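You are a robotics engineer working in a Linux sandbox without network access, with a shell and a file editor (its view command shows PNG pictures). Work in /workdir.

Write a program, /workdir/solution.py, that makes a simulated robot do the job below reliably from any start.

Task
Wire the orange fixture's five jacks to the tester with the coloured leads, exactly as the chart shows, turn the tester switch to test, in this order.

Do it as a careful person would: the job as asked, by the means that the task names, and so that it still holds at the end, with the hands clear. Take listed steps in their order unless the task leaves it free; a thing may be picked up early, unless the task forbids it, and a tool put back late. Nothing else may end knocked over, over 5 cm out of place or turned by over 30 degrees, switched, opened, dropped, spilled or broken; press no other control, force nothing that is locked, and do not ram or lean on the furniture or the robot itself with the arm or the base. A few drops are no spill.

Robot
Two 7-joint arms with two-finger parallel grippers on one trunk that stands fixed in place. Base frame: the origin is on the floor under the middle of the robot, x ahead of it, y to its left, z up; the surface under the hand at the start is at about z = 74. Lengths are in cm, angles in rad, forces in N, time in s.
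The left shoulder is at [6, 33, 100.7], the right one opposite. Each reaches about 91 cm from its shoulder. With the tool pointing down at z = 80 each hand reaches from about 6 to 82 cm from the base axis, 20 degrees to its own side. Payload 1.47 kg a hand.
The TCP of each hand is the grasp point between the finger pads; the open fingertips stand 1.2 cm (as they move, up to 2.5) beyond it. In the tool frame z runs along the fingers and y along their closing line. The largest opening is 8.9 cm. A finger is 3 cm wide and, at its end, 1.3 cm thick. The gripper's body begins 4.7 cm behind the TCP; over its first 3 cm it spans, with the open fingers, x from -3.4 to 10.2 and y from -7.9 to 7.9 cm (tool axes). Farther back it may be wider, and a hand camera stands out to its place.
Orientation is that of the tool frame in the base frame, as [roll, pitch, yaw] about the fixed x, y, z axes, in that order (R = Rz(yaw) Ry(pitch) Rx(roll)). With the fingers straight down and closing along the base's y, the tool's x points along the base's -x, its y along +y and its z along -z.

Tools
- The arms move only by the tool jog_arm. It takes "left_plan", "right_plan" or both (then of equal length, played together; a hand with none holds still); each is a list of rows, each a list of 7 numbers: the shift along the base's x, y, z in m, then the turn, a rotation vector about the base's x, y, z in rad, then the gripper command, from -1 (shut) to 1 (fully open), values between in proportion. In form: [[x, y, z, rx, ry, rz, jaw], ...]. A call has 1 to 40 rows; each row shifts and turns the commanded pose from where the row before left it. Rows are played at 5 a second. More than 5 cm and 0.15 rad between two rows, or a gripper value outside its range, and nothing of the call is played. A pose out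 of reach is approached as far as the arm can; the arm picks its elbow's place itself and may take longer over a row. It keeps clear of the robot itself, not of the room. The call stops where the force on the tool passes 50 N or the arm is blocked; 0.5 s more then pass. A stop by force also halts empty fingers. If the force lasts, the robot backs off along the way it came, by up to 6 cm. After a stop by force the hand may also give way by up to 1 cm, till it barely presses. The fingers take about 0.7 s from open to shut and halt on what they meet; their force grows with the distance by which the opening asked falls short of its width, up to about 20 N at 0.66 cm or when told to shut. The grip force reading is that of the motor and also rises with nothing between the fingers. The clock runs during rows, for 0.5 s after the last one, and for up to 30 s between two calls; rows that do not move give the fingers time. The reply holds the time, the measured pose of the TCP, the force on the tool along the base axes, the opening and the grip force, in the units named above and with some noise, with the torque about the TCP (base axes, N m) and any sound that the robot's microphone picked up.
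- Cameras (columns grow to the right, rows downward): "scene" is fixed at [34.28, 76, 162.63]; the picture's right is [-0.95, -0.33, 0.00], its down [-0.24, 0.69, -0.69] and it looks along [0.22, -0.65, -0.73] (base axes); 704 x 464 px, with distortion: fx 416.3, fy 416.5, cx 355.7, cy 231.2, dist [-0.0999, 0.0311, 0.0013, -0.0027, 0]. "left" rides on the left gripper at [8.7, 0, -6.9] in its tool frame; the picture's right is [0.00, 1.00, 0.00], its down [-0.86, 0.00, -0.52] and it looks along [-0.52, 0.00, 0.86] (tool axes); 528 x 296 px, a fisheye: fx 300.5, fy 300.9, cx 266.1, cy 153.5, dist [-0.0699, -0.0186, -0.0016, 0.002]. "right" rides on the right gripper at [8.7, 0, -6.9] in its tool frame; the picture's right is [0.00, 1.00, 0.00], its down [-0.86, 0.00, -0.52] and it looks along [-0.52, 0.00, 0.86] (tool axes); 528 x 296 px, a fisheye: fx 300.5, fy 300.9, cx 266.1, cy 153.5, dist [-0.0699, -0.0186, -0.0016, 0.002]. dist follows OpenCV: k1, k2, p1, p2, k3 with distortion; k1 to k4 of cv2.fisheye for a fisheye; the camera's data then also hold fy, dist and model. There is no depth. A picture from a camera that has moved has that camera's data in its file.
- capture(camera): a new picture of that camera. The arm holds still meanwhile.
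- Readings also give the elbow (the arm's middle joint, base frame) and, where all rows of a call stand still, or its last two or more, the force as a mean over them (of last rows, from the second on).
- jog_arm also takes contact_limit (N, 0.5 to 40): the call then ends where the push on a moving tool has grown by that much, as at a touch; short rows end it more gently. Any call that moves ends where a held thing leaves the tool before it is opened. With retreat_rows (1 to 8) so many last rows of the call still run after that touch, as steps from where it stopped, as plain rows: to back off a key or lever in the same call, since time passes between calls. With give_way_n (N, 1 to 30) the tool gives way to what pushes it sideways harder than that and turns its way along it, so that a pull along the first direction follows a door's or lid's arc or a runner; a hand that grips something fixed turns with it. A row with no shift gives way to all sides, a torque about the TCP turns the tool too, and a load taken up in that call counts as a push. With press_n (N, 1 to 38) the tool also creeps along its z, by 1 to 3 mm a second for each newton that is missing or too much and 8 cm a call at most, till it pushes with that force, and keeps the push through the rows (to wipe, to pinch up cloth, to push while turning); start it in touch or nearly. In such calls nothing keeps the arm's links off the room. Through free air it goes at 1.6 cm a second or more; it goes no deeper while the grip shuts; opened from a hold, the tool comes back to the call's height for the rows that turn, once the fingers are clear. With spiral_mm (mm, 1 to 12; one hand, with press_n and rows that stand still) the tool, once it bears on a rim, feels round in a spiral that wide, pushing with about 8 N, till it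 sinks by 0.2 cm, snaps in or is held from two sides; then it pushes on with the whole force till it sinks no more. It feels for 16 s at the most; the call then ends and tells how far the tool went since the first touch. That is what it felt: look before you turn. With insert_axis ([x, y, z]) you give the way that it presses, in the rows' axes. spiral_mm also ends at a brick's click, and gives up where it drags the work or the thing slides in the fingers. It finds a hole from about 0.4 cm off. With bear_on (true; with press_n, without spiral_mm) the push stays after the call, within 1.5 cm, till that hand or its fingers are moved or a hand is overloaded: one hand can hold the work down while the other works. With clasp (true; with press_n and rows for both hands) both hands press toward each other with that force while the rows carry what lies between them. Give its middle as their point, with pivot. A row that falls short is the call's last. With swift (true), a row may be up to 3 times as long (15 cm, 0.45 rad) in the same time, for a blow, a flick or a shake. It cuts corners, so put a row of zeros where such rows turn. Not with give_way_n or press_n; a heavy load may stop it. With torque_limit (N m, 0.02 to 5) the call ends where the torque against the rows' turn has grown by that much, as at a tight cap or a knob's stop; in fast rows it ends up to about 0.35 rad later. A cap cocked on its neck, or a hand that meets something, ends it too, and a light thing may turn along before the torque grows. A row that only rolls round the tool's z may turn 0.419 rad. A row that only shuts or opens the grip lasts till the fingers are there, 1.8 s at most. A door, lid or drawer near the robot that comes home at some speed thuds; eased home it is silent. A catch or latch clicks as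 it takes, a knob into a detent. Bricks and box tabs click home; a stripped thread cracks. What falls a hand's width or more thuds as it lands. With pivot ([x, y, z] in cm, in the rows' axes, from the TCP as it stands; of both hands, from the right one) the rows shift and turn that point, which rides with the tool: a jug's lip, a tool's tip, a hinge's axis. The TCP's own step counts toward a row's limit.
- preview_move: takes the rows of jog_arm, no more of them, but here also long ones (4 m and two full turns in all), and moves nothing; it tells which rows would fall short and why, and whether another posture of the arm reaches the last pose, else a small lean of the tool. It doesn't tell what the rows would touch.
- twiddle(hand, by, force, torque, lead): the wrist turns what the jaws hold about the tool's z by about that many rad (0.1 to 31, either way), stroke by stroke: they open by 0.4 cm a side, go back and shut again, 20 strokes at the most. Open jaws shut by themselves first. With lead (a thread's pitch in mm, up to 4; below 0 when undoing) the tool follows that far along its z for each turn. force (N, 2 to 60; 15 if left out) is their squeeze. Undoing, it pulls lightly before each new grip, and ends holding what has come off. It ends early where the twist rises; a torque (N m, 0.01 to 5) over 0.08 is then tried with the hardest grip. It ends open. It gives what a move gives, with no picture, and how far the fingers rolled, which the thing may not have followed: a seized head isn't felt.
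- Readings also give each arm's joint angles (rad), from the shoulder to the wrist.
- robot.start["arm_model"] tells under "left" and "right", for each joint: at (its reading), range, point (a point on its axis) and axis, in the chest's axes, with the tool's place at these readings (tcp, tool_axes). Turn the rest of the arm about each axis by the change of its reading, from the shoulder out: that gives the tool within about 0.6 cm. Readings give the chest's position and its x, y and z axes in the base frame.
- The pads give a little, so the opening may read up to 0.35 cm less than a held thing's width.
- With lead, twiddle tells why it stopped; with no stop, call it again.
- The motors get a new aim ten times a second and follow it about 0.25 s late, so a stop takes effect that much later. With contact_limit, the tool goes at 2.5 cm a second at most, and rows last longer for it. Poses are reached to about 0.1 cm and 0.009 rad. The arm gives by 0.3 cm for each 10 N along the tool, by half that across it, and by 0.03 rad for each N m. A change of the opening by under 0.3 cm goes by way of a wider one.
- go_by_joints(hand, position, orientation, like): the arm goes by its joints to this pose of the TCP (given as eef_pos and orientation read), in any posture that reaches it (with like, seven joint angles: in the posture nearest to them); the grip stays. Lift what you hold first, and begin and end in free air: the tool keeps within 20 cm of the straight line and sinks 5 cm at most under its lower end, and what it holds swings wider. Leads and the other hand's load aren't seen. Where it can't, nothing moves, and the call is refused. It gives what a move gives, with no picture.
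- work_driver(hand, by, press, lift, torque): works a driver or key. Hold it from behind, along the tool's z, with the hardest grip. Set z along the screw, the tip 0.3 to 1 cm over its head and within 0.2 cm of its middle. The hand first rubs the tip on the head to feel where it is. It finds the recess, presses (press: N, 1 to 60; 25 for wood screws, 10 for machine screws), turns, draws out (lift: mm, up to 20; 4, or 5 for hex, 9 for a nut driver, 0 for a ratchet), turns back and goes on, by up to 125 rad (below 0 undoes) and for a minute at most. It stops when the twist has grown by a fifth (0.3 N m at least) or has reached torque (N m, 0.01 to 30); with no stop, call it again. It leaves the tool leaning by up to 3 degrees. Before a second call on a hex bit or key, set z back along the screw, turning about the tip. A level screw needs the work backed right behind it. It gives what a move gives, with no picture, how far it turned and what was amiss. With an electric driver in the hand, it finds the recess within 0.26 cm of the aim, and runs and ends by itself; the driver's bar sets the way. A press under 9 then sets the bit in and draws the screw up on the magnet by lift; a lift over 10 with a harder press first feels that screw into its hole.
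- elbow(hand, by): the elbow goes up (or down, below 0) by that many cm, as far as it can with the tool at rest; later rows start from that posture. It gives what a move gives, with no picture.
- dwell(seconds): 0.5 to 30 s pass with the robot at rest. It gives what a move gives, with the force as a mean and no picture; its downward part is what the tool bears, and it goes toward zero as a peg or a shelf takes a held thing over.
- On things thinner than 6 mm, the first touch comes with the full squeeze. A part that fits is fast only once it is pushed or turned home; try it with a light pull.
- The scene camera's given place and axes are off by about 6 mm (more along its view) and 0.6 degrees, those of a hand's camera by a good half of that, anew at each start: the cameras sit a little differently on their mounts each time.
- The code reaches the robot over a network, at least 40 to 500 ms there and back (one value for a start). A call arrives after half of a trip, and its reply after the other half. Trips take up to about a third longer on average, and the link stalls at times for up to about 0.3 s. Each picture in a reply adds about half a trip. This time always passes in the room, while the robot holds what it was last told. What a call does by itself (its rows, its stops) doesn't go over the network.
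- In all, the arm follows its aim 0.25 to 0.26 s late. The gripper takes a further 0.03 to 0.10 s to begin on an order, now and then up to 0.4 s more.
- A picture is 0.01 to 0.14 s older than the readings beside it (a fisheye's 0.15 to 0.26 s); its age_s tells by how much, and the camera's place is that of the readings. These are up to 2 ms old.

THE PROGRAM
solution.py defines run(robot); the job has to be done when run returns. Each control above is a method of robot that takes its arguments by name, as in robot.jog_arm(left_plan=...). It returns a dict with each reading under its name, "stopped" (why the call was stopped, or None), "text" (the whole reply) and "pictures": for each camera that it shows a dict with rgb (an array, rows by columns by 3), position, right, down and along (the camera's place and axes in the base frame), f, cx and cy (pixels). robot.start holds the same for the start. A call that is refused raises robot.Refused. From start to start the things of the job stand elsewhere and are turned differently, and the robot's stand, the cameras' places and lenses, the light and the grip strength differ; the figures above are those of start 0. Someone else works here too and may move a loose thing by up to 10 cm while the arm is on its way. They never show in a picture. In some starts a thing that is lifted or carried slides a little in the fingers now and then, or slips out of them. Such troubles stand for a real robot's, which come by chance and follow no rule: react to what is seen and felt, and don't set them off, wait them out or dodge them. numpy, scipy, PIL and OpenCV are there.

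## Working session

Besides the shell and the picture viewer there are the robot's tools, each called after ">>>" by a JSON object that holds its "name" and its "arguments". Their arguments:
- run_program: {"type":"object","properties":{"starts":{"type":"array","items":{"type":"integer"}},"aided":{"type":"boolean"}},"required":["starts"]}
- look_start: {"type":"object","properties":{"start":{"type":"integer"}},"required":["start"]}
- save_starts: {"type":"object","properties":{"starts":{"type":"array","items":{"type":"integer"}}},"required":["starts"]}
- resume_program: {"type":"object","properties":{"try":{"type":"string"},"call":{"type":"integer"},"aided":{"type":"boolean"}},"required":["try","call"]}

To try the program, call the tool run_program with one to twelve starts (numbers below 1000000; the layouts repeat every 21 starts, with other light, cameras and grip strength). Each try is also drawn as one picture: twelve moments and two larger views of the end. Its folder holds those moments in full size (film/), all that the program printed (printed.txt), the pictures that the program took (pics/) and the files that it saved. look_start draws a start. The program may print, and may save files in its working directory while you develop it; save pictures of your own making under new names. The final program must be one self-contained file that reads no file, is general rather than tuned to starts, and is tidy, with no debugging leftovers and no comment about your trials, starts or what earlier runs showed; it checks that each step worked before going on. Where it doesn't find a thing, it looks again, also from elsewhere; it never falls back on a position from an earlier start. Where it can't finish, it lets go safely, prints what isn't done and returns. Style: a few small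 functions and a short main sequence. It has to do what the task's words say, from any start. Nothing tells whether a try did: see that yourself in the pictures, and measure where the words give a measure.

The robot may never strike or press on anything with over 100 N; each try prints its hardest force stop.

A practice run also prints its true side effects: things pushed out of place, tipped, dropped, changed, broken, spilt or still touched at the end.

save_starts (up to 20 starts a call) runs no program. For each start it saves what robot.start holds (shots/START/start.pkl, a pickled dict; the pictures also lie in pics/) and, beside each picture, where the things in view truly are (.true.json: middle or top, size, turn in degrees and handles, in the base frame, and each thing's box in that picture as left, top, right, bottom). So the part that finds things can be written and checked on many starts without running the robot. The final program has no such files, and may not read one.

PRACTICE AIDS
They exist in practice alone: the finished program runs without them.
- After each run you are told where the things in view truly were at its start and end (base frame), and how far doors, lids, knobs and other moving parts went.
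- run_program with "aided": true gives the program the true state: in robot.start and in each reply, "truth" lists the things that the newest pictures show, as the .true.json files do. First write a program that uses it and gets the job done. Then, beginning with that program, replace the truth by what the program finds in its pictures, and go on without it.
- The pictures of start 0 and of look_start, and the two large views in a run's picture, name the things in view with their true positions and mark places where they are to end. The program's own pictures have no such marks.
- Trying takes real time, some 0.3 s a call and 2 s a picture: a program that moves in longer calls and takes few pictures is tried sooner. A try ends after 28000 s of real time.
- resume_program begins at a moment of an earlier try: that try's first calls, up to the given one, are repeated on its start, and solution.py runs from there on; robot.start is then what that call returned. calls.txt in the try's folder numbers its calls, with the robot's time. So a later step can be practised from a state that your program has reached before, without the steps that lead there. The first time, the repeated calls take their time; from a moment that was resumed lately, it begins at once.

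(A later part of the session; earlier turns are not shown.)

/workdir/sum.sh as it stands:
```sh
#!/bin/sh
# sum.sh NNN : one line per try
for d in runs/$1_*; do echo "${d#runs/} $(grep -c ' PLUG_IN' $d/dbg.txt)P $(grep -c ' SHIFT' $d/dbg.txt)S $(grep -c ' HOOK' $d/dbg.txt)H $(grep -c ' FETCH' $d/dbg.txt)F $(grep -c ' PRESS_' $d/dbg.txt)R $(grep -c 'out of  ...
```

>>> {"name": "run_program", "arguments": {"starts": [138,140,141,142,143,145,147,148,149,160,165,167]}}

```text
start 138: the program ran to its end; ended at 726 s after 397 calls; force stops 0; side effects: none; picture: runs/039_start138/film.png
truly, at the start (base frame, cm): red test lead middle [52.6, 10.2, 74.2]; red plug middle [52.6, 36.1, 74.6], turned -177.0 degrees; red plug middle [52.6, -15.7, 74.6], turned -2.0 degrees; yellow test lead middle [43.7, 11.5, 74.2]; yellow plug middle [43.0, 37.4, 74.6], turned -178.0 degrees; yellow plug middle [44.5, -14.4, 74.6], turned -8.0 degrees; green test lead middle [62.0, 12.4, 74.2]; green plug middle [62.6, 38.3, 74.6], turned 0.0 degrees; green plug middle [60.8, -13.5, 74.6], turned 175.0 degrees; blue test lead middle [47.9, 10.9, 74.2]; blue plug middle [46.1, 36.7, 74.6], turned 4.0 degrees; blue plug middle [49.6, -14.9, 74.6], turned 3.0 degrees; white test lead middle [61.7, 14.0, 74.3]; white plug middle [57.1, 39.5, 74.6], turned 10.0 degrees; white plug middle [66.6, -11.4, 74.6], turned -170.0 degrees; tester switch middle [72.8, -7.0, 83.7], turned to 0.0 degrees (shut 0.0, open 90.0)
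truly, at the end (base frame, cm): red test lead middle [60.2, 13.8, 78.8]; red plug middle [67.1, 29.4, 79.4], turned -49.0 degrees; red plug middle [66.4, -2.8, 77.8], turned 93.0 degrees; yellow test lead middle [61.1, 6.6, 79.3]; yellow plug middle [67.1, 25.2, 79.4], turned -31.0 degrees; yellow plug middle [66.4, -11.2, 77.8], turned 107.0 degrees; green test lead middle [60.9, 9.0, 78.3]; green plug middle [67.1, 21.0, 79.4], turned 19.0 degrees; green plug middle [66.4, 1.4, 77.8], turned -91.0 degrees; blue test lead middle [60.5, 0.1, 79.0]; blue plug middle [67.1, 16.8, 79.4], turned -32.0 degrees; blue plug middle [66.4, -15.4, 77.8], turned 126.0 degrees; white test lead middle [60.4, 5.5, 77.3]; white plug middle [67.1, 12.6, 79.4], turned -18.0 degrees; white plug middle [66.4, -7.0, 77.8], turned -92.0 degrees; tester switch middle [72.8, -7.0, 83.7], turned to 90.0 degrees (shut 0.0, open 90.0)
truly, parts that move: tester switch turns from 0 (shut) to 90 (open) degrees: 0 at the start, 0 to 90 on the way, 90 at the end
The leads are wired as the chart shows, and the switch is at TEST.

start 140: the program ran to its end; ended at 852 s after 452 calls; force stops 0; side effects: none; picture: runs/039_start140/film.png
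truly, at the start (base frame, cm): red test lead middle [60.8, 16.7, 74.2]; red plug middle [56.3, 42.1, 74.6], turned -167.0 degrees; red plug middle [65.8, -8.7, 74.6], turned -167.0 degrees; yellow test lead middle [49.8, 19.3, 74.2]; yellow plug middle [49.0, 45.0, 74.6], turned -179.0 degrees; yellow plug middle [48.2, -6.2, 74.6], turned -14.0 degrees; green test lead middle [62.7, 6.4, 74.3]; green plug middle [60.4, 32.2, 74.6], turned -170.0 degrees; green plug middle [65.3, -19.3, 74.6], turned 5.0 degrees; blue test lead middle [47.5, 4.3, 74.3]; blue plug middle [52.2, 29.1, 74.6], turned -34.0 degrees; blue plug middle [46.8, -21.4, 74.6], turned 177.0 degrees; white test lead middle [52.4, 3.5, 74.2]; white plug middle [54.5, 29.3, 74.6], turned -5.0 degrees; white plug middle [50.1, -22.3, 74.6], turned -42.0 degrees; tester switch middle [72.8, -7.0, 83.7], turned to 0.0 degrees (shut 0.0, open 90.0)
truly, at the end (base frame, cm): red test lead middle [62.1, 13.4, 78.7]; red plug middle [67.1, 29.4, 79.4], turned -28.0 degrees; red plug middle [66.4, -2.8, 77.8], turned 114.0 degrees; yellow test lead middle [61.1, 6.8, 79.0]; yellow plug middle [67.1, 25.2, 79.4], turned -30.0 degrees; yellow plug middle [66.4, -11.2, 77.8], turned 125.0 degrees; green test lead middle [58.2, 9.9, 78.1]; green plug middle [67.1, 21.0, 79.4], turned -24.0 degrees; green plug middle [66.4, 1.4, 77.8], turned 92.0 degrees; blue test lead middle [60.4, 0.1, 79.1]; blue plug middle [67.1, 16.8, 79.4], turned -26.0 degrees; blue plug middle [66.4, -15.4, 77.8], turned -131.0 degrees; white test lead middle [60.7, 3.6, 79.2]; white plug middle [67.1, 12.6, 79.4], turned -27.0 degrees; white plug middle [66.4, -7.0, 77.8], turned 94.0 degrees; tester switch middle [72.8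, -7.0, 83.7], turned to 90.0 degrees (shut 0.0, open 90.0)
truly, parts that move: tester switch turns from 0 (shut) to 90 (open) degrees: 0 at the start, 0 to 90 on the way, 90 at the end
Trying again, as the fingers did not get down beside the white plug.
The leads are wired as the chart shows, and the switch is at TEST.

start 141: the program ran to its end; ended at 651 s after 407 calls; force stops 0; side effects: none; picture: runs/039_start141/film.png
truly, at the start (base frame, cm): red test lead middle [52.8, 3.5, 74.2]; red plug middle [52.3, 29.4, 74.6], turned -176.0 degrees; red plug middle [53.3, -22.3, 74.6], turned 0.0 degrees; yellow test lead middle [44.5, 3.3, 74.2]; yellow plug middle [44.1, 29.2, 74.6], turned 3.0 degrees; yellow plug middle [44.5, -22.6, 74.6], turned -180.0 degrees; green test lead middle [61.9, 10.8, 74.2]; green plug middle [60.6, 36.7, 74.6], turned 2.0 degrees; green plug middle [63.1, -15.1, 74.6], turned -177.0 degrees; blue test lead middle [46.1, 10.8, 74.2]; blue plug middle [44.6, 36.7, 74.6], turned 4.0 degrees; blue plug middle [47.6, -15.0, 74.6], turned 3.0 degrees; white test lead middle [56.1, 11.4, 74.2]; white plug middle [57.3, 37.3, 74.6], turned -4.0 degrees; white plug middle [55.0, -14.5, 74.6], turned -3.0 degrees; tester switch middle [72.8, -7.0, 83.7], turned to 0.0 degrees (shut 0.0, open 90.0)
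truly, at the end (base frame, cm): red test lead middle [60.7, 11.6, 79.6]; red plug middle [67.1, 29.4, 79.4], turned 174.0 degrees; red plug middle [66.4, -2.8, 77.8], turned 88.0 degrees; yellow test lead middle [61.4, 6.6, 79.7]; yellow plug middle [67.1, 25.2, 79.4], turned -6.0 degrees; yellow plug middle [66.4, -11.2, 77.8], turned -91.0 degrees; green test lead middle [62.8, 9.6, 80.0]; green plug middle [67.1, 21.0, 79.4], turned -51.0 degrees; green plug middle [66.4, 1.4, 77.8], turned 90.0 degrees; blue test lead middle [60.3, 0.1, 78.4]; blue plug middle [67.1, 16.8, 79.4], turned -31.0 degrees; blue plug middle [66.4, -15.4, 77.8], turned 104.0 degrees; white test lead middle [59.5, 3.7, 77.5]; white plug middle [67.1, 12.6, 79.4], turned -4.0 degrees; white plug middle [66.4, -7.0, 77.8], turned -94.0 degrees; tester switch middle [72.8, -7.0, 83.7], turned to 90.0 degrees (shut 0.0, open 90.0)
truly, parts that move: tester switch turns from 0 (shut) to 90 (open) degrees: 0 at the start, 0 to 90 on the way, 90 at the end
The leads are wired as the chart shows, and the switch is at TEST.

start 142: the program ran to its end; ended at 707 s after 426 calls; force stops 0; side effects: none; picture: runs/039_start142/film.png
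truly, at the start (base frame, cm): red test lead middle [57.7, 17.6, 74.3]; red plug middle [51.8, 42.7, 74.6], turned -167.0 degrees; red plug middle [64.5, -7.4, 74.7], turned 6.0 degrees; yellow test lead middle [43.9, 4.3, 74.2]; yellow plug middle [43.7, 30.2, 74.6], turned -179.0 degrees; yellow plug middle [44.2, -21.6, 74.6], turned -9.0 degrees; green test lead middle [61.7, 6.0, 74.2]; green plug middle [60.4, 31.9, 74.6], turned 1.0 degrees; green plug middle [62.4, -19.8, 74.6], turned -178.0 degrees; blue test lead middle [49.7, 2.8, 74.2]; blue plug middle [48.0, 28.6, 74.6], turned 3.0 degrees; blue plug middle [51.3, -23.1, 74.6], turned 3.0 degrees; white test lead middle [56.0, 5.1, 74.3]; white plug middle [56.2, 31.0, 74.6], turned 1.0 degrees; white plug middle [55.8, -20.8, 74.6], turned 180.0 degrees; tester switch middle [72.8, -7.0, 83.7], turned to 0.0 degrees (shut 0.0, open 90.0)
truly, at the end (base frame, cm): red test lead middle [61.9, 13.7, 80.1]; red plug middle [67.1, 29.4, 79.4], turned 18.0 degrees; red plug middle [66.4, -2.8, 77.8], turned -91.0 degrees; yellow test lead middle [60.9, 6.7, 80.0]; yellow plug middle [67.1, 25.2, 79.4], turned -41.0 degrees; yellow plug middle [66.4, -11.2, 77.8], turned 97.0 degrees; green test lead middle [62.1, 10.6, 78.3]; green plug middle [67.1, 21.0, 79.4], turned -163.0 degrees; green plug middle [66.4, 1.4, 77.8], turned -91.0 degrees; blue test lead middle [61.3, 0.1, 79.4]; blue plug middle [67.1, 16.8, 79.4], turned -31.0 degrees; blue plug middle [66.4, -15.4, 77.8], turned 113.0 degrees; white test lead middle [58.8, 3.9, 78.3]; white plug middle [67.1, 12.6, 79.4], turned -25.0 degrees; white plug middle [66.4, -7.0, 77.8], turned -92.0 degrees; tester switch middle [72.8, -7.0, 83.7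], turned to 90.0 degrees (shut 0.0, open 90.0)
truly, parts that move: tester switch turns from 0 (shut) to 90 (open) degrees: 0 at the start, 0 to 90 on the way, 90 at the end
The leads are wired as the chart shows, and the switch is at TEST.

start 143: the program ran to its end; ended at 893 s after 463 calls; force stops 0; side effects: none; picture: runs/039_start143/film.png
truly, at the start (base frame, cm): red test lead middle [51.1, 7.9, 74.3]; red plug middle [51.9, 33.5, 74.6], turned 176.0 degrees; red plug middle [52.7, -17.8, 74.6], turned -1.0 degrees; yellow test lead middle [54.0, 20.4, 74.4]; yellow plug middle [47.5, 45.2, 74.6], turned 11.0 degrees; yellow plug middle [65.5, -2.6, 74.7], turned -132.0 degrees; green test lead middle [61.2, 5.4, 74.2]; green plug middle [60.6, 31.3, 74.6], turned 0.0 degrees; green plug middle [61.8, -20.5, 74.6], turned -178.0 degrees; blue test lead middle [48.3, 7.3, 74.2]; blue plug middle [46.8, 33.0, 74.6], turned 12.0 degrees; blue plug middle [48.0, -18.6, 74.6], turned -2.0 degrees; white test lead middle [57.8, 7.0, 74.2]; white plug middle [57.3, 32.9, 74.6], turned 1.0 degrees; white plug middle [58.0, -18.9, 74.6], turned -2.0 degrees; tester switch middle [72.8, -7.0, 83.7], turned to 0.0 degrees (shut 0.0, open 90.0)
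truly, at the end (base frame, cm): red test lead middle [61.8, 11.8, 79.2]; red plug middle [67.1, 29.4, 79.4], turned -66.0 degrees; red plug middle [66.4, -2.8, 77.8], turned 96.0 degrees; yellow test lead middle [61.2, 7.2, 78.5]; yellow plug middle [67.1, 25.2, 79.4], turned -34.0 degrees; yellow plug middle [66.4, -11.2, 77.8], turned 93.0 degrees; green test lead middle [60.9, 6.0, 79.1]; green plug middle [67.1, 21.0, 79.4], turned -163.0 degrees; green plug middle [66.4, 1.4, 77.8], turned -90.0 degrees; blue test lead middle [59.7, 0.2, 78.2]; blue plug middle [67.1, 16.8, 79.4], turned -37.0 degrees; blue plug middle [66.4, -15.4, 77.8], turned 93.0 degrees; white test lead middle [62.0, 2.2, 80.0]; white plug middle [67.1, 12.6, 79.4], turned -11.0 degrees; white plug middle [66.4, -7.0, 77.8], turned 93.0 degrees; tester switch middle [72.8, -7.0, 83.7], turned to 90.0 degrees (shut 0.0, open 90.0)
truly, parts that move: tester switch turns from 0 (shut) to 90 (open) degrees: 0 at the start, 0 to 90 on the way, 90 at the end
Trying again, as the fingers did not get down beside the yellow plug.
The leads are wired as the chart shows, and the switch is at TEST.

start 145: the program ran to its end; ended at 817 s after 501 calls; force stops 0; side effects: none; picture: runs/039_start145/film.png
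truly, at the start (base frame, cm): red test lead middle [60.6, 15.3, 74.2]; red plug middle [56.8, 40.7, 74.6], turned -171.0 degrees; red plug middle [64.9, -10.0, 74.6], turned -169.0 degrees; yellow test lead middle [42.6, 5.8, 74.2]; yellow plug middle [42.8, 31.7, 74.6], turned -180.0 degrees; yellow plug middle [42.4, -20.1, 74.6], turned -10.0 degrees; green test lead middle [60.8, 7.3, 74.3]; green plug middle [60.7, 33.2, 74.6], turned 0.0 degrees; green plug middle [60.2, -18.6, 74.6], turned 180.0 degrees; blue test lead middle [49.2, 8.5, 74.2]; blue plug middle [48.7, 34.4, 74.6], turned 1.0 degrees; blue plug middle [49.7, -17.4, 74.6], turned 0.0 degrees; white test lead middle [59.2, 2.6, 74.3]; white plug middle [54.6, 27.9, 74.6], turned 10.0 degrees; white plug middle [64.2, -22.7, 74.6], turned -170.0 degrees; tester switch middle [72.8, -7.0, 83.7], turned to 0.0 degrees (shut 0.0, open 90.0)
truly, at the end (base frame, cm): red test lead middle [61.9, 13.3, 78.0]; red plug middle [67.1, 29.4, 79.4], turned -27.0 degrees; red plug middle [66.4, -2.8, 77.8], turned 147.0 degrees; yellow test lead middle [59.4, 7.0, 80.3]; yellow plug middle [67.1, 25.2, 79.4], turned -32.0 degrees; yellow plug middle [66.4, -11.2, 77.8], turned 92.0 degrees; green test lead middle [60.5, 10.9, 79.1]; green plug middle [67.1, 21.0, 79.4], turned -4.0 degrees; green plug middle [66.4, 1.4, 77.8], turned -91.0 degrees; blue test lead middle [60.9, 0.2, 78.5]; blue plug middle [67.1, 16.8, 79.4], turned -26.0 degrees; blue plug middle [66.4, -15.4, 77.8], turned 92.0 degrees; white test lead middle [59.6, 2.2, 81.0]; white plug middle [67.1, 12.6, 79.4], turned -25.0 degrees; white plug middle [66.4, -7.0, 77.8], turned 94.0 degrees; tester switch middle [72.8, -7.0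, 83.7], turned to 90.0 degrees (shut 0.0, open 90.0)
truly, parts that move: tester switch turns from 0 (shut) to 90 (open) degrees: 0 at the start, 0 to 90 on the way, 90 at the end
The leads are wired as the chart shows, and the switch is at TEST.

start 147: the program ran to its end; ended at 743 s after 435 calls; force stops 0; side effects: none; picture: runs/039_start147/film.png
truly, at the start (base frame, cm): red test lead middle [59.2, 15.1, 74.4]; red plug middle [61.8, 40.7, 74.6], turned 0.0 degrees; red plug middle [52.1, -9.7, 74.6], turned 158.0 degrees; yellow test lead middle [45.5, 14.7, 74.3]; yellow plug middle [44.3, 40.5, 74.6], turned -178.0 degrees; yellow plug middle [46.6, -11.1, 74.6], turned -5.0 degrees; green test lead middle [59.7, 7.4, 74.2]; green plug middle [60.6, 33.1, 74.6], turned -1.0 degrees; green plug middle [61.4, -18.2, 74.6], turned -179.0 degrees; blue test lead middle [46.3, 4.8, 74.2]; blue plug middle [49.0, 30.2, 74.6], turned -10.0 degrees; blue plug middle [43.6, -20.1, 74.6], turned -171.0 degrees; white test lead middle [55.4, 3.8, 74.2]; white plug middle [55.6, 29.7, 74.6], turned -1.0 degrees; white plug middle [55.3, -22.1, 74.6], turned -1.0 degrees; tester switch middle [72.8, -7.0, 83.7], turned to 0.0 degrees (shut 0.0, open 90.0)
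truly, at the end (base frame, cm): red test lead middle [62.4, 13.3, 78.9]; red plug middle [67.1, 29.4, 79.4], turned -28.0 degrees; red plug middle [66.4, -2.8, 77.8], turned 93.0 degrees; yellow test lead middle [61.1, 6.5, 78.7]; yellow plug middle [67.1, 25.2, 79.4], turned -47.0 degrees; yellow plug middle [66.4, -11.2, 77.8], turned 92.0 degrees; green test lead middle [63.8, 8.6, 80.0]; green plug middle [67.1, 21.0, 79.4], turned -161.0 degrees; green plug middle [66.4, 1.4, 77.8], turned -90.0 degrees; blue test lead middle [60.4, 0.3, 78.2]; blue plug middle [67.1, 16.8, 79.4], turned -26.0 degrees; blue plug middle [66.4, -15.4, 77.8], turned -96.0 degrees; white test lead middle [64.9, 3.2, 79.2]; white plug middle [67.1, 12.6, 79.4], turned -27.0 degrees; white plug middle [66.4, -7.0, 77.8], turned 99.0 degrees; tester switch middle [72.8, -7.0, 83.7], turned to 90.0 degrees (shut 0.0, open 90.0)
truly, parts that move: tester switch turns from 0 (shut) to 90 (open) degrees: 0 at the start, 0 to 90 on the way, 90 at the end
The leads are wired as the chart shows, and the switch is at TEST.

start 148: the program ran to its end; ended at 763 s after 446 calls; force stops 0; side effects: none; picture: runs/039_start148/film.png
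truly, at the start (base frame, cm): red test lead middle [61.4, 16.9, 74.4]; red plug middle [61.6, 42.8, 74.6], turned 0.0 degrees; red plug middle [57.5, -8.3, 74.6], turned 161.0 degrees; yellow test lead middle [49.4, 6.7, 74.2]; yellow plug middle [52.3, 31.8, 74.6], turned -8.0 degrees; yellow plug middle [45.3, -17.4, 74.6], turned -164.0 degrees; green test lead middle [60.5, 4.7, 74.2]; green plug middle [59.1, 30.6, 74.6], turned -151.0 degrees; green plug middle [62.5, -21.1, 74.6], turned 3.0 degrees; blue test lead middle [46.6, 11.6, 74.3]; blue plug middle [46.7, 37.2, 74.6], turned -178.0 degrees; blue plug middle [50.9, -13.1, 74.6], turned 23.0 degrees; white test lead middle [56.1, 8.2, 74.2]; white plug middle [56.1, 34.1, 74.6], turned -1.0 degrees; white plug middle [56.1, -17.7, 74.6], turned 0.0 degrees; tester switch middle [72.8, -7.0, 83.7], turned to 0.0 degrees (shut 0.0, open 90.0)
truly, at the end (base frame, cm): red test lead middle [62.3, 14.1, 78.8]; red plug middle [67.1, 29.4, 79.4], turned -26.0 degrees; red plug middle [66.4, -2.8, 77.8], turned -90.0 degrees; yellow test lead middle [61.2, 6.6, 79.7]; yellow plug middle [67.1, 25.2, 79.4], turned -27.0 degrees; yellow plug middle [66.4, -11.2, 77.8], turned -93.0 degrees; green test lead middle [60.6, 6.6, 79.4]; green plug middle [67.1, 21.0, 79.4], turned 131.0 degrees; green plug middle [66.4, 1.4, 77.8], turned -92.0 degrees; blue test lead middle [59.6, 0.2, 78.1]; blue plug middle [67.1, 16.8, 79.4], turned -45.0 degrees; blue plug middle [66.4, -15.4, 77.8], turned 92.0 degrees; white test lead middle [60.5, 3.7, 79.0]; white plug middle [67.1, 12.6, 79.4], turned -28.0 degrees; white plug middle [66.4, -7.0, 77.8], turned 95.0 degrees; tester switch middle [72.8, -7.0,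 83.7], turned to 90.0 degrees (shut 0.0, open 90.0)
truly, parts that move: tester switch turns from 0 (shut) to 90 (open) degrees: 0 at the start, 0 to 90 on the way, 90 at the end
Trying again, as the red plug did not snap into its jack.
The leads are wired as the chart shows, and the switch is at TEST.

start 149: the program ran to its end; ended at 1081 s after 649 calls; force stops 0; side effects: none; picture: runs/039_start149/film.png
truly, at the start (base frame, cm): red test lead middle [52.6, 5.8, 74.2]; red plug middle [52.6, 31.7, 74.6], turned -177.0 degrees; red plug middle [52.6, -20.1, 74.6], turned -2.0 degrees; yellow test lead middle [46.5, 14.9, 74.3]; yellow plug middle [45.2, 40.6, 74.6], turned 2.0 degrees; yellow plug middle [46.8, -10.8, 74.6], turned -178.0 degrees; green test lead middle [59.8, 11.7, 74.2]; green plug middle [59.3, 37.6, 74.6], turned 1.0 degrees; green plug middle [60.4, -14.2, 74.6], turned -178.0 degrees; blue test lead middle [45.9, 6.8, 74.2]; blue plug middle [47.2, 32.4, 74.6], turned 2.0 degrees; blue plug middle [44.5, -19.0, 74.6], turned -4.0 degrees; white test lead middle [56.1, 8.2, 74.2]; white plug middle [56.1, 34.1, 74.6], turned -1.0 degrees; white plug middle [56.1, -17.7, 74.6], turned 0.0 degrees; tester switch middle [72.8, -7.0, 83.7], turned to 0.0 degrees (shut 0.0, open 90.0)
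truly, at the end (base frame, cm): red test lead middle [62.0, 12.3, 78.8]; red plug middle [67.1, 29.4, 79.4], turned -94.0 degrees; red plug middle [66.4, -2.8, 77.8], turned 87.0 degrees; yellow test lead middle [61.9, 6.8, 78.6]; yellow plug middle [67.1, 25.2, 79.4], turned -7.0 degrees; yellow plug middle [66.4, -11.2, 77.8], turned -92.0 degrees; green test lead middle [59.8, 11.1, 77.3]; green plug middle [67.1, 21.0, 79.4], turned 67.0 degrees; green plug middle [66.4, 1.4, 77.8], turned 90.0 degrees; blue test lead middle [60.0, 0.2, 79.3]; blue plug middle [67.1, 16.8, 79.4], turned -46.0 degrees; blue plug middle [66.4, -15.4, 77.8], turned 94.0 degrees; white test lead middle [60.4, 3.4, 77.4]; white plug middle [67.1, 12.6, 79.4], turned -28.0 degrees; white plug middle [66.4, -7.0, 77.8], turned 93.0 degrees; tester switch middle [72.8, -7.0, 83.7], turned to 90.0 degrees (shut 0.0, open 90.0)
truly, parts that move: tester switch turns from 0 (shut) to 90 (open) degrees: 0 at the start, 0 to 90 on the way, 90 at the end
Trying again, as the fingers did not get down beside the blue plug.
The leads are wired as the chart shows, and the switch is at TEST.

start 160: the program ran to its end; ended at 944 s after 547 calls; force stops 0; side effects: none; picture: runs/039_start160/film.png
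truly, at the start (base frame, cm): red test lead middle [59.9, 17.5, 74.2]; red plug middle [54.1, 42.6, 74.6], turned 13.0 degrees; red plug middle [65.8, -7.6, 74.6], turned -166.0 degrees; yellow test lead middle [47.1, 14.7, 74.2]; yellow plug middle [43.9, 39.5, 74.6], turned -175.0 degrees; yellow plug middle [50.5, -10.1, 74.6], turned 1.0 degrees; green test lead middle [59.0, 7.3, 74.4]; green plug middle [60.6, 32.9, 74.6], turned 173.0 degrees; green plug middle [60.3, -18.5, 74.6], turned -2.0 degrees; blue test lead middle [46.3, 3.2, 74.3]; blue plug middle [48.6, 28.4, 74.6], turned -171.0 degrees; blue plug middle [44.5, -22.4, 74.6], turned -6.0 degrees; white test lead middle [55.0, 9.8, 74.2]; white plug middle [54.3, 35.7, 74.6], turned 1.0 degrees; white plug middle [55.7, -16.1, 74.6], turned 1.0 degrees; tester switch middle [72.8, -7.0, 83.7], turned to 0.0 degrees (shut 0.0, open 90.0)
truly, at the end (base frame, cm): red test lead middle [61.8, 13.9, 79.0]; red plug middle [67.1, 29.4, 79.4], turned -27.0 degrees; red plug middle [66.4, -2.8, 77.8], turned 90.0 degrees; yellow test lead middle [59.7, 7.1, 78.5]; yellow plug middle [67.1, 25.2, 79.4], turned -44.0 degrees; yellow plug middle [66.4, -11.1, 77.8], turned 91.0 degrees; green test lead middle [58.5, 12.6, 77.8]; green plug middle [67.1, 21.0, 79.4], turned -66.0 degrees; green plug middle [66.4, 1.4, 77.8], turned 91.0 degrees; blue test lead middle [59.9, -0.2, 79.0]; blue plug middle [67.1, 16.8, 79.4], turned -29.0 degrees; blue plug middle [66.4, -15.4, 77.8], turned 111.0 degrees; white test lead middle [60.0, 2.6, 79.0]; white plug middle [67.1, 12.6, 79.4], turned -28.0 degrees; white plug middle [66.4, -7.0, 77.8], turned 91.0 degrees; tester switch middle [72.8, -7.0,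 83.7], turned to 90.0 degrees (shut 0.0, open 90.0)
truly, parts that move: tester switch turns from 0 (shut) to 90 (open) degrees: 0 at the start, 0 to 90 on the way, 90 at the end
The leads are wired as the chart shows, and the switch is at TEST.

start 165: the program ran to its end; ended at 731 s after 397 calls; force stops 0; side effects: none; picture: runs/039_start165/film.png
truly, at the start (base frame, cm): red test lead middle [57.2, 13.4, 74.3]; red plug middle [60.6, 38.9, 74.6], turned 171.0 degrees; red plug middle [52.0, -11.8, 74.6], turned -9.0 degrees; yellow test lead middle [49.4, 16.0, 74.3]; yellow plug middle [51.5, 41.7, 74.6], turned -4.0 degrees; yellow plug middle [44.1, -9.1, 74.6], turned 170.0 degrees; green test lead middle [60.3, 6.9, 74.7]; green plug middle [63.4, 32.3, 77.3], turned 2.0 degrees; green plug middle [59.5, -18.9, 74.6], turned 180.0 degrees; blue test lead middle [47.3, 12.8, 74.2]; blue plug middle [47.5, 38.3, 74.6], turned -3.0 degrees; blue plug middle [47.2, -12.7, 74.6], turned -180.0 degrees; white test lead middle [55.5, 7.1, 74.2]; white plug middle [54.2, 32.8, 74.6], turned 1.0 degrees; white plug middle [56.7, -18.6, 74.6], turned 1.0 degrees; tester switch middle [72.8, -7.0, 83.7], turned to 0.0 degrees (shut 0.0, open 90.0)
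truly, at the end (base frame, cm): red test lead middle [61.2, 12.8, 78.2]; red plug middle [67.1, 29.4, 79.4], turned -30.0 degrees; red plug middle [66.4, -2.8, 77.8], turned 90.0 degrees; yellow test lead middle [61.3, 6.7, 79.9]; yellow plug middle [67.1, 25.2, 79.4], turned -27.0 degrees; yellow plug middle [66.4, -11.2, 77.8], turned -92.0 degrees; green test lead middle [61.1, 8.1, 79.1]; green plug middle [67.1, 21.0, 79.4], turned 57.0 degrees; green plug middle [66.4, 1.4, 77.8], turned -91.0 degrees; blue test lead middle [60.0, 0.1, 79.2]; blue plug middle [67.1, 16.8, 79.4], turned -26.0 degrees; blue plug middle [66.4, -15.4, 77.8], turned 104.0 degrees; white test lead middle [59.4, 3.7, 77.0]; white plug middle [67.1, 12.6, 79.4], turned -5.0 degrees; white plug middle [66.4, -7.0, 77.8], turned -101.0 degrees; tester switch middle [72.8, -7.0, 83.7], turned to 90.0 degrees (shut 0.0, open 90.0)
truly, parts that move: tester switch turns from 0 (shut) to 90 (open) degrees: 0 at the start, 0 to 90 on the way, 90 at the end
The leads are wired as the chart shows, and the switch is at TEST.

start 167: the program ran to its end; ended at 779 s after 459 calls; force stops 0; side effects: none; picture: runs/039_start167/film.png
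truly, at the start (base frame, cm): red test lead middle [50.9, 8.9, 74.3]; red plug middle [51.6, 34.5, 74.6], turned 2.0 degrees; red plug middle [51.7, -16.8, 74.6], turned 178.0 degrees; yellow test lead middle [44.9, 11.4, 74.2]; yellow plug middle [44.2, 37.3, 74.6], turned -178.0 degrees; yellow plug middle [45.7, -14.5, 74.6], turned -10.0 degrees; green test lead middle [60.5, 2.8, 74.2]; green plug middle [60.4, 28.7, 74.6], turned 0.0 degrees; green plug middle [60.6, -23.1, 74.6], turned -179.0 degrees; blue test lead middle [54.0, 16.3, 74.4]; blue plug middle [55.6, 41.4, 74.6], turned 12.0 degrees; blue plug middle [50.7, -8.6, 74.6], turned -172.0 degrees; white test lead middle [50.3, 8.4, 74.6]; white plug middle [46.1, 33.6, 74.6], turned 14.0 degrees; white plug middle [55.4, -16.6, 74.6], turned -168.0 degrees; tester switch middle [72.8, -7.0, 83.7], turned to 0.0 degrees (shut 0.0, open 90.0)
truly, at the end (base frame, cm): red test lead middle [61.3, 12.0, 80.3]; red plug middle [67.1, 29.4, 79.4], turned 163.0 degrees; red plug middle [66.4, -2.8, 77.8], turned -89.0 degrees; yellow test lead middle [60.1, 7.1, 79.7]; yellow plug middle [67.1, 25.2, 79.4], turned -29.0 degrees; yellow plug middle [66.4, -11.2, 77.8], turned 95.0 degrees; green test lead middle [61.9, 8.0, 77.3]; green plug middle [67.1, 21.0, 79.4], turned 171.0 degrees; green plug middle [66.4, 1.4, 77.8], turned 94.0 degrees; blue test lead middle [59.8, 1.7, 77.8]; blue plug middle [67.1, 16.8, 79.4], turned -6.0 degrees; blue plug middle [66.4, -15.4, 77.8], turned 92.0 degrees; white test lead middle [59.4, 4.5, 80.3]; white plug middle [67.1, 12.6, 79.4], turned 134.0 degrees; white plug middle [66.4, -7.0, 77.8], turned -88.0 degrees; tester switch middle [72.8, -7.0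, 83.7], turned to 90.0 degrees (shut 0.0, open 90.0)
truly, parts that move: tester switch turns from 0 (shut) to 90 (open) degrees: 0 at the start, 0 to 90 on the way, 90 at the end
The leads are wired as the chart shows, and the switch is at TEST.
```

```bash
cd /workdir && ls && wc -l src/*.py && cat build.sh && ./sum.sh 039 | tail -60
```

```text
ba.py
base.py
bench.py
build.sh
cam.py
ck.py
cs.py
dev.py
dv.py
e1.py
e2.py
e3.py
e4.py
e5.py
e6.py
e7.py
e8.py
ed.py
fk.py
hk.py
kin.py
lab.py
lay.py
mont.py
pack.py
pics
qq.py
res.py
rows.pkl
runs
seg.sh
shots
show.py
sn.py
solution.py
src
src_026
src_035
start0
stress.py
sum.sh
t1.py
t10.py
t11.py
t12.py
t13.py
t14.py
t15.py
t16.py
t17.py
t18.py
t19.py
t2.py
t20.py
t3.py
t4.py
t5.py
t6.py
t7.py
t8.py
t9.py
torture.py
tr.sh
v
x1.py
x2.py
x3.py
   50 src/a_head.py
  133 src/b_view.py
  106 src/c_jacks.py
   69 src/d_chart.py
  139 src/e_plugs.py
  257 src/f_handle.py
   53 src/g_switch.py
  183 src/h_main.py
  990 total
#!/bin/sh
cd /workdir; cat src/*.py dev.py > solution.py; python3 -c "import solution" && rm -f dbg.txt && wc -l solution.py
039_start138 10P 4S 1H 0F 0R 0reach 
039_start140 10P 6S 1H 0F 0R 0reach 
039_start141 10P 4S 2H 0F 0R 0reach 
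039_start142 10P 5S 1H 0F 0R 1reach 
039_start143 10P 7S 2H 0F 0R 0reach 
039_start145 10P 8S 1H 0F 0R 0reach 
039_start147 10P 5S 0H 0F 0R 0reach 
039_start148 11P 4S 0H 0F 0R 0reach 
039_start149 10P 13S 1H 0F 0R 0reach 
039_start160 10P 9S 3H 1F 0R 0reach 
039_start165 10P 3S 0H 0F 0R 0reach 
039_start167 10P 6S 1H 0F 0R 0reach 
```

```bash
cd /workdir && cat src/a_head.py src/b_view.py src/c_jacks.py src/d_chart.py
```

```text
"""Wire the fixture to the tester as the chart shows, then turn the tester's switch to TEST.

Lengths are in cm and angles in degrees. A hand's attitude is a yaw (the bearing of its camera
side) and a tilt (how far the fingers lean from straight down toward that side).
"""
from collections import Counter
from contextlib import suppress

import cv2
import numpy as np
from scipy.optimize import least_squares, linear_sum_assignment
from scipy.spatial.transform import Rotation

AHEAD, LEFT, UP = np.eye(3)
BENCH = 74.0
CAMERA = np.array([8.68, 0.0, -6.95])   # the hand camera, in the tool frame
HEEL = np.array([-1.5, 0.0, 2.52])      # the fingertips' edge away from the camera
TIPS = np.array([0.0, 0.0, 2.52])       # the middle of the fingertips
FULL_OPENING = 8.88
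RADIUS, BARREL, PIN = 0.6, 2.8, 1.4     # a plug's radius, and the lengths of its barrel and pin
# Boxes, as their lowest and highest corners: round the middle jack (back, left, up), and in the tool frame
FIXTURE_SHAPE = [((-4.2, -12.5, -6), (5.2, 12.5, -2.4)), ((-1, -12.2, -6), (1, 12.2, 0))]
TESTER_SHAPE = [((0, -11.8, -6), (12, 11.8, 4.7))]
HAND_SHAPE = [((-1.5, -2.3, 1.3), (1.5, 2.3, 2.52)), ((-1.5, -2.7, -1), (1.5, 2.7, 1.3)), ((-2, -5.2, -4.7), (2, 5.2, -1)),
              ((-3.6, -5.3, -9), (10.2, 5.3, -4.7))]
LETTERS = "ABCDE"
COLOURS = ("red", "yellow", "green", "blue", "white")
HUES = {"red": (-4, 12), "orange": (21, 14), "yellow": (56, 22), "green": (125, 28), "blue": (223, 13)}


class Trouble(Exception):
    """A step did not work."""


def bearing(angle):
    return np.array([np.cos(np.radians(angle)), np.sin(np.radians(angle)), 0.0])


def angle_of(vector):
    return np.degrees(np.arctan2(vector[1], vector[0]))


def wrap(angle, around=0.0):
    return around + (angle - around + 180) % 360 - 180


def attitude(yaw, tilt):
    return Rotation.from_euler("xyz", [180, -tilt, yaw], degrees=True).as_matrix()


# ---------------------------------------------------------------- cameras and arms

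class View:
    """A hand camera's picture, placed with the correction found for the camera's mount."""

    def __init__(self, picture, mount=np.zeros(6)):
        self.picture = picture
        given = np.array([picture["right"], picture["down"], picture["along"]], float)
        self.position = np.array(picture["position"], float) + mount[:3] @ given
        self.axes = Rotation.from_rotvec(mount[3:]).as_matrix().T @ given

    def project(self, points):
        p = self.picture
        x, y, z = np.moveaxis((points - self.position) @ self.axes.T, -1, 0)
        radius = np.maximum(np.hypot(x, y), 1e-9)
        theta = np.minimum(np.arctan2(radius, z), 1.4)
        scale = theta * np.polyval([*p["dist"][::-1], 1.0], theta ** 2) / radius
        return np.stack([p["cx"] + p["f"] * x * scale, p["cy"] + p["fy"] * y * scale], -1)

    def sample(self, points):
        """The colours seen at a grid of points; black outside the picture."""
        pixels = self.project(points).astype(np.float32)
        rgb = np.asarray(self.picture["rgb"], np.float32)
        return cv2.remap(rgb, pixels[..., 0], pixels[..., 1], cv2.INTER_LINEAR)


def grid(centre, first, second, half_first, half_second, step):
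    """Points on a plane: rows go along the first direction, columns along the second."""
    a, b = (np.arange(-round(h / step), round(h / step) + 1) * step for h in (half_first, half_second))
    return centre + a[:, None, None] * first + b[None, :, None] * second


class Hand:
    """One arm with its gripper and camera. Its yaw counts whole turns, as the wrist does."""

    def __init__(self, robot, name, yaw):
        self.robot, self.name, self.yaw = robot, name, yaw
        self.opening = FULL_OPENING
        self.mount = np.zeros(6)
        self.offset = np.zeros(3)   # from the arm's readings to the place that its camera reports
        self.stray = np.zeros(3)    # by how much the hand stands off the place that it was sent to
        self.heard = ""             # the sounds picked up since this was last cleared
        self.note(robot.start)

    def note(self, reply):
        self.reply = reply
        self.heard += str(reply.get("heard") or "")
        roll, pitch, yaw = self.reading("orientation")
        self.turn = Rotation.from_euler("xyz", [roll, pitch, yaw]).as_matrix()
        self.yaw, self.tilt = wrap(np.degrees(yaw), self.yaw), -np.degrees(pitch)
        return reply

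    def reading(self, what):
        return np.array(self.reply[f"{self.name}_{what}"])

    def where(self, point=np.zeros(3)):
        """Where a point of the tool frame is now."""
        return self.reading("eef_pos") + self.offset + self.turn @ point

    def jog(self, steps, **options):
        jaw = float(np.clip(2 * self.opening / FULL_OPENING - 1, -1, 1))
        rows = [[float(v) for v in step] + [jaw] for step in steps]
        reply = self.note(self.robot.jog_arm(**{f"{self.name}_plan": rows}, **options))
        if reply["stopped"]:
            self.stray = np.zeros(3)
        return reply

    def move(self, goal, yaw=None, tilt=None, point=np.zeros(3), pace=3.5, **options):
        """Take a point of the tool straight to the goal, or with a limit as far as the way is free."""
        start, angles = self.where(point) - self.stray, np.array([self.yaw, self.tilt])
        change = np.array([self.yaw if yaw is None else yaw, self.tilt if tilt is None else tilt]) - angles
        roll = Rotation.from_matrix(self.turn @ attitude(*angles).T).as_rotvec()
        swing = np.radians(np.hypot(*change)) + np.linalg.norm(roll)
        way = np.linalg.norm(goal - start) + swing * np.linalg.norm(point)
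        count = int(np.ceil(max(way / pace, swing / 0.125, 1)))
        steps, place, turn = [], start - self.turn @ point, self.turn
        for part in np.arange(1, count + 1) / count:
            next_turn = Rotation.from_rotvec((1 - part) * roll).as_matrix() @ attitude(*(angles + part * change))
            next_place = start + part * (goal - start) - next_turn @ point
            steps.append([*(next_place - place) / 100, *Rotation.from_matrix(next_turn @ turn.T).as_rotvec()])
            place, turn = next_place, next_turn
        for first in range(0, count, 20):
            stopped = self.jog(steps[first:first + 20], **options)["stopped"]
            if stopped and not {"contact_limit", "torque_limit"} & set(options):
                raise Trouble(f"the {self.name} hand was {stopped.split(';')[0]}")
            if stopped:
                return False
        miss = self.where(point) - goal
        self.stray = 0.6 * miss * (np.linalg.norm(miss) < 0.7)
        return True

    def settle(self, goal, yaw, tilt, point, **options):
        """Move slowly to the goal, and aim anew till the hand is close to it or touches something."""
        for _ in range(4):
            if not self.move(goal, yaw, tilt, point, pace=0.5, **options) or np.abs(self.where(point) - goal).max() < 0.13:
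                break

    def unwind(self, like, place, yaw, tilt):
        """Take the hand to a pose high over the bench by its joints, which end near to these angles."""
        self.rise(25)
        with suppress(self.robot.Refused):
            self.note(self.robot.go_by_joints(hand=self.name, position=[*map(float, place[:2]), BENCH + 28], like=like,
                                              orientation=np.radians([180, -tilt, wrap(yaw)]).tolist()))
            self.yaw = wrap(self.yaw, yaw)

    def ease_shoulder(self, like):
        if self.reading("joint angles")[0] > 1.7:
            self.unwind(like, self.where(), self.yaw, self.tilt)

    def grip(self, opening):
        self.opening = opening
        self.jog([[0] * 6] * 2)

    def rise(self, height):
        """Take the fingertips straight up to this height over the bench."""
        tips = self.where(TIPS)
        if tips[2] < BENCH + height - 0.5:
            self.move(np.array([*tips[:2], BENCH + height]), point=TIPS)

    def look(self):
        self.note(self.robot.dwell(seconds=0.5))
        picture = self.robot.capture(camera=self.name)["pictures"][self.name]
        self.offset += 0.5 * (np.array(picture["position"]) - self.where(CAMERA))
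        return View(picture, self.mount)

    def look_from(self, place, yaw, tilt):
        """Take the camera to this place and look, with the fingers open to be out of the way."""
        self.rise(13)
        self.opening = FULL_OPENING
        self.move(place, yaw, tilt, CAMERA)
        return self.look()


# ---------------------------------------------------------------- finding the jacks

def blur(image, sigma):
    return cv2.GaussianBlur(np.asarray(image, np.float32), (0, 0), sigma)


def shifted(image, offset):
    """The image as seen from so many rows and columns farther on."""
    return cv2.warpAffine(image, np.float32([[1, 0, -offset[1]], [0, 1, -offset[0]]]), image.shape[1::-1])


def tinted(rgb, colour, saturation=0.35):
    """Where the picture has this hue."""
    hue, strength, value = cv2.split(cv2.cvtColor(np.float32(rgb), cv2.COLOR_RGB2HSV))
    middle, spread = HUES[colour]
    return (np.abs(wrap(hue - middle)) < spread) & (strength > saturation) & (value > 60)


def peak(scores):
    return np.unravel_index(np.argmax(scores), scores.shape)


class Row:
    """Five jacks, counted from the robot's left. They face up (fixture) or toward the robot (tester)."""

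    def __init__(self, upright, middle, yaw, pitch=4.2):
        self.upright, self.middle, self.yaw, self.pitch = upright, np.array(middle), yaw, pitch
        self.back, self.left = bearing(yaw), bearing(yaw + 90)
        self.inward = -UP if upright else self.back
        self.jacks = self.middle + np.outer(2 - np.arange(5), self.left) * pitch

    def near(self, offset):
        """The place so far back, left and up from the middle jack."""
        return self.middle + np.array(offset) @ [self.back, self.left, UP]

    def covers(self, points, margin=0.0):
        """Which points lie in the fixture or the tester, or within the margin of it."""
        local = (points - self.middle) @ np.array([self.back, self.left, UP]).T
        return np.any([np.all((local > np.array(low) - margin) & (local < np.array(high) + margin), -1)
                       for low, high in (FIXTURE_SHAPE if self.upright else TESTER_SHAPE)], 0)


def find_row(view, upright):
    """Five dark spots with five labels beside them, on orange or not; None if there are none."""
    step = 0.2
    below = np.array([*view.position[:2], BENCH + 3.5])
    points = grid(below + 26 * AHEAD, AHEAD, LEFT, 24, 40, step)
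    rgb = view.sample(points)
    orange, shades = blur(tinted(rgb, "orange", 0.3), 1.5 / step), np.log(rgb.max(-1) + 15)
    spots = blur(shades, 1.1 / step) - blur(shades, 0.45 / step)
    best, row = 0.2 if upright else 0.3, None
    for yaw in range(-40, 41, 2):
        back, pitch = bearing(yaw) / step, bearing(yaw + 90) * 4.2 / step
        rows = (np.min([shifted(spots, k * pitch) for k in range(-2, 3)], 0)
                - np.max([shifted(spots, (k + 0.5) * pitch) for k in range(-2, 2)], 0))
        labels = np.max([shifted(rows, (-d if upright else d) * back) for d in np.arange(2, 4.5, 0.25)], 0)
        rim = np.mean([shifted(orange, k * pitch + 3.5 * back) for k in range(-2, 3)], 0)
        scores = (rows + 0.5 * np.minimum(rows, labels)) * ((rim > 0.15) == upright)
        if scores.max() > best:
            best, row = scores.max(), Row(upright, points[peak(scores)] + (1.5 * bearing(yaw) + 0.8 * UP if upright else 0.3 * UP), yaw)
    return row


def spot_jacks(view, row, reach):
    """Where the view shows each empty jack, and how well it matches (0 to 1)."""
    step = 0.025
    half, radius = (0.4, 0.22) if row.upright else (1.1, 0.87)
    across = np.cross(row.inward, row.left)
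    pattern = blur(np.linalg.norm(grid(0, across, row.left, half, half, step), axis=-1) > radius, 0.08 / step)
    scores = [cv2.matchTemplate(view.sample(grid(jack, across, row.left, half + reach, half + reach, step)).min(-1),
                                pattern, cv2.TM_CCOEFF_NORMED) for jack in row.jacks]
    offsets = grid(0, across, row.left, reach, reach, step)
    common = offsets[peak(blur(np.sum(np.maximum(scores, 0) ** 3, 0), 0.12 / step))]
    near = np.linalg.norm(offsets - common, axis=-1) < 0.35
    return row.jacks + [offsets[peak(s * near)] for s in scores], np.array([np.max(s * near) for s in scores])


def centre_row(views, row):
    """The row, moved by whole pitches to where the views show all of its five jacks."""
    rows = [Row(row.upright, row.near((0, k * row.pitch, 0)), row.yaw, row.pitch) for k in range(-2, 3)]
    return max(rows, key=lambda moved: sum(np.sum(spot_jacks(view, moved, 0.4)[1] ** 3) for view in views))


def fit_row(pictures, row):
    """The row and the camera's mount that agree best with all pictures; None if too few agree."""
    def unpack(x):
        return Row(row.upright, x[6:9], x[9], x[10]), [View(picture, x[:6]) for picture in pictures]

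    def misses(x):
        fitted, views = unpack(x)
        pixels = np.array([view.project(fitted.jacks) for view in views])
        return np.r_[(pixels - seen)[good].ravel() / 0.3, x[:3] / 0.3, x[3:6] / 0.006, (x[10] - 4.2) / 0.1]

    x = np.r_[np.zeros(6), row.middle, row.yaw, row.pitch]
    for reach in (1.8, 1.0, 0.4):
        fitted, views = unpack(x)
        if reach < 0.5:
            fitted = centre_row(views, fitted)
            x[6:9] = fitted.middle
        spots = [spot_jacks(view, fitted, reach) for view in views]
        seen = np.array([view.project(places) for view, (places, _) in zip(views, spots)])
        good = np.array([matches > 0.7 for _, matches in spots])
        x = least_squares(misses, x, loss="cauchy" if reach < 1.5 else "soft_l1").x
    fitted, views = unpack(x)
    good &= np.linalg.norm([view.project(fitted.jacks) for view in views] - seen, axis=-1) < 1.0
    return (fitted, x[:6]) if np.sum(good.sum(1) >= 3) >= 4 and good.sum(0).min() >= 2 else None
# ---------------------------------------------------------------- reading the chart

def patches(mask, least):
    """The (column, row) pixels of each connected patch, the largest first."""
    count, labels, stats, _ = cv2.connectedComponentsWithStats(np.uint8(mask))
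    large = sorted((k for k in range(1, count) if stats[k, 4] >= least), key=lambda k: -stats[k, 4])
    return [np.float32(np.argwhere(labels == k)[:, ::-1]) for k in large]


def stripe_ends(rgb, colour):
    """The left and right end of the chart's stripe of this colour, if it is seen."""
    for pixels in patches(cv2.morphologyEx(np.uint8(tinted(rgb, colour)), cv2.MORPH_OPEN, np.ones((5, 5))), 500):
        middle = pixels.mean(0)
        axis = np.linalg.svd(pixels - middle, full_matrices=False)[2][0]
        axis *= np.sign(axis[0])
        along = (pixels - middle) @ axis
        if np.ptp(along) ** 2 > 7 * len(pixels) and axis[0] > 0.8:
            return middle + np.outer(np.percentile(along, [0.5, 99.5]), axis)
    return None


def letter_scores(grey):
    """How well the dark mark in a box matches each of the tester's letters."""
    def trimmed(ink):
        x, y, width, height = cv2.boundingRect(patches(ink > 0.5, 0)[0])
        return blur(cv2.resize(np.float32(ink[y:y + height, x:x + width]), (24, 32)), 1.5).ravel()

    paper, black = np.percentile(grey, [70, 2])
    if black > 0.75 * paper:
        return np.zeros(len(LETTERS))
    mark = trimmed(np.clip((paper - grey) / (paper - black), 0, 1))
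    fonts = [cv2.putText(np.zeros((120, 120), np.uint8), letter, (20, 100), cv2.FONT_HERSHEY_SIMPLEX, 3.5, 1, 13)
             for letter in LETTERS]
    return np.array([np.corrcoef(mark, trimmed(font))[0, 1] for font in fonts])


def read_chart(view, fixture):
    """For each lead's colour, its jack on the fixture and on the tester; None if that isn't clear."""
    rise = np.cos(0.4) * UP + np.sin(0.4) * fixture.back
    rgb = view.sample(grid(fixture.middle + 14 * fixture.back + 9 * UP, -rise, -fixture.left, 20, 34, 0.1))
    paper = np.percentile(rgb[120:280, 240:440], 70, axis=(0, 1))
    smooth = blur(rgb * 220 / np.maximum(paper, 1), 1.5)
    ends = {colour: stripe_ends(smooth, colour) for colour in COLOURS if colour != "white"}
    if any(pair is None for pair in ends.values()):
        return None
    starts = np.array([left for left, _ in ends.values()])
    length = np.median([right - left for left, right in ends.values()], 0)
    boxes = [p.mean(0) for p in patches(cv2.erode(np.uint8(tinted(smooth, "orange", 0.4)), np.ones((3, 3))), 400)]
    boxes = sorted((b for b in boxes if np.linalg.norm(starts - 0.15 * length - b, axis=1).min()
                    < 0.3 * np.linalg.norm(length)), key=lambda b: b[1])
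    if len(boxes) != 5:
        return None
    lines = {colour: int(np.argmin(np.linalg.norm(left - 0.15 * length - boxes, axis=1)))
             for colour, (left, _) in ends.items()}
    if len(set(lines.values())) != 4:
        return None
    layout = np.float32([(x, 40 * line + 26) for line in lines.values() for x in (0, 170)])
    to_picture, _ = cv2.findHomography(layout, np.float32(list(ends.values())).reshape(-1, 2), cv2.RANSAC, 4)
    if to_picture is None:
        return None
    sheet = cv2.warpPerspective(rgb.mean(-1), to_picture, (230, 200), flags=cv2.INTER_LINEAR | cv2.WARP_INVERSE_MAP)
    scores = np.array([letter_scores(sheet[40 * line + 4:40 * line + 36, 177:215]) for line in range(5)])
    letters = linear_sum_assignment(-scores)[1]
    if np.sum((scores.argmax(1) == letters) & (scores.max(1) > 0.75)) < 4:
        return None
    lines["white"] = (set(range(5)) - set(lines.values())).pop()
    return {colour: (line, int(letters[line])) for colour, line in lines.items()}
```

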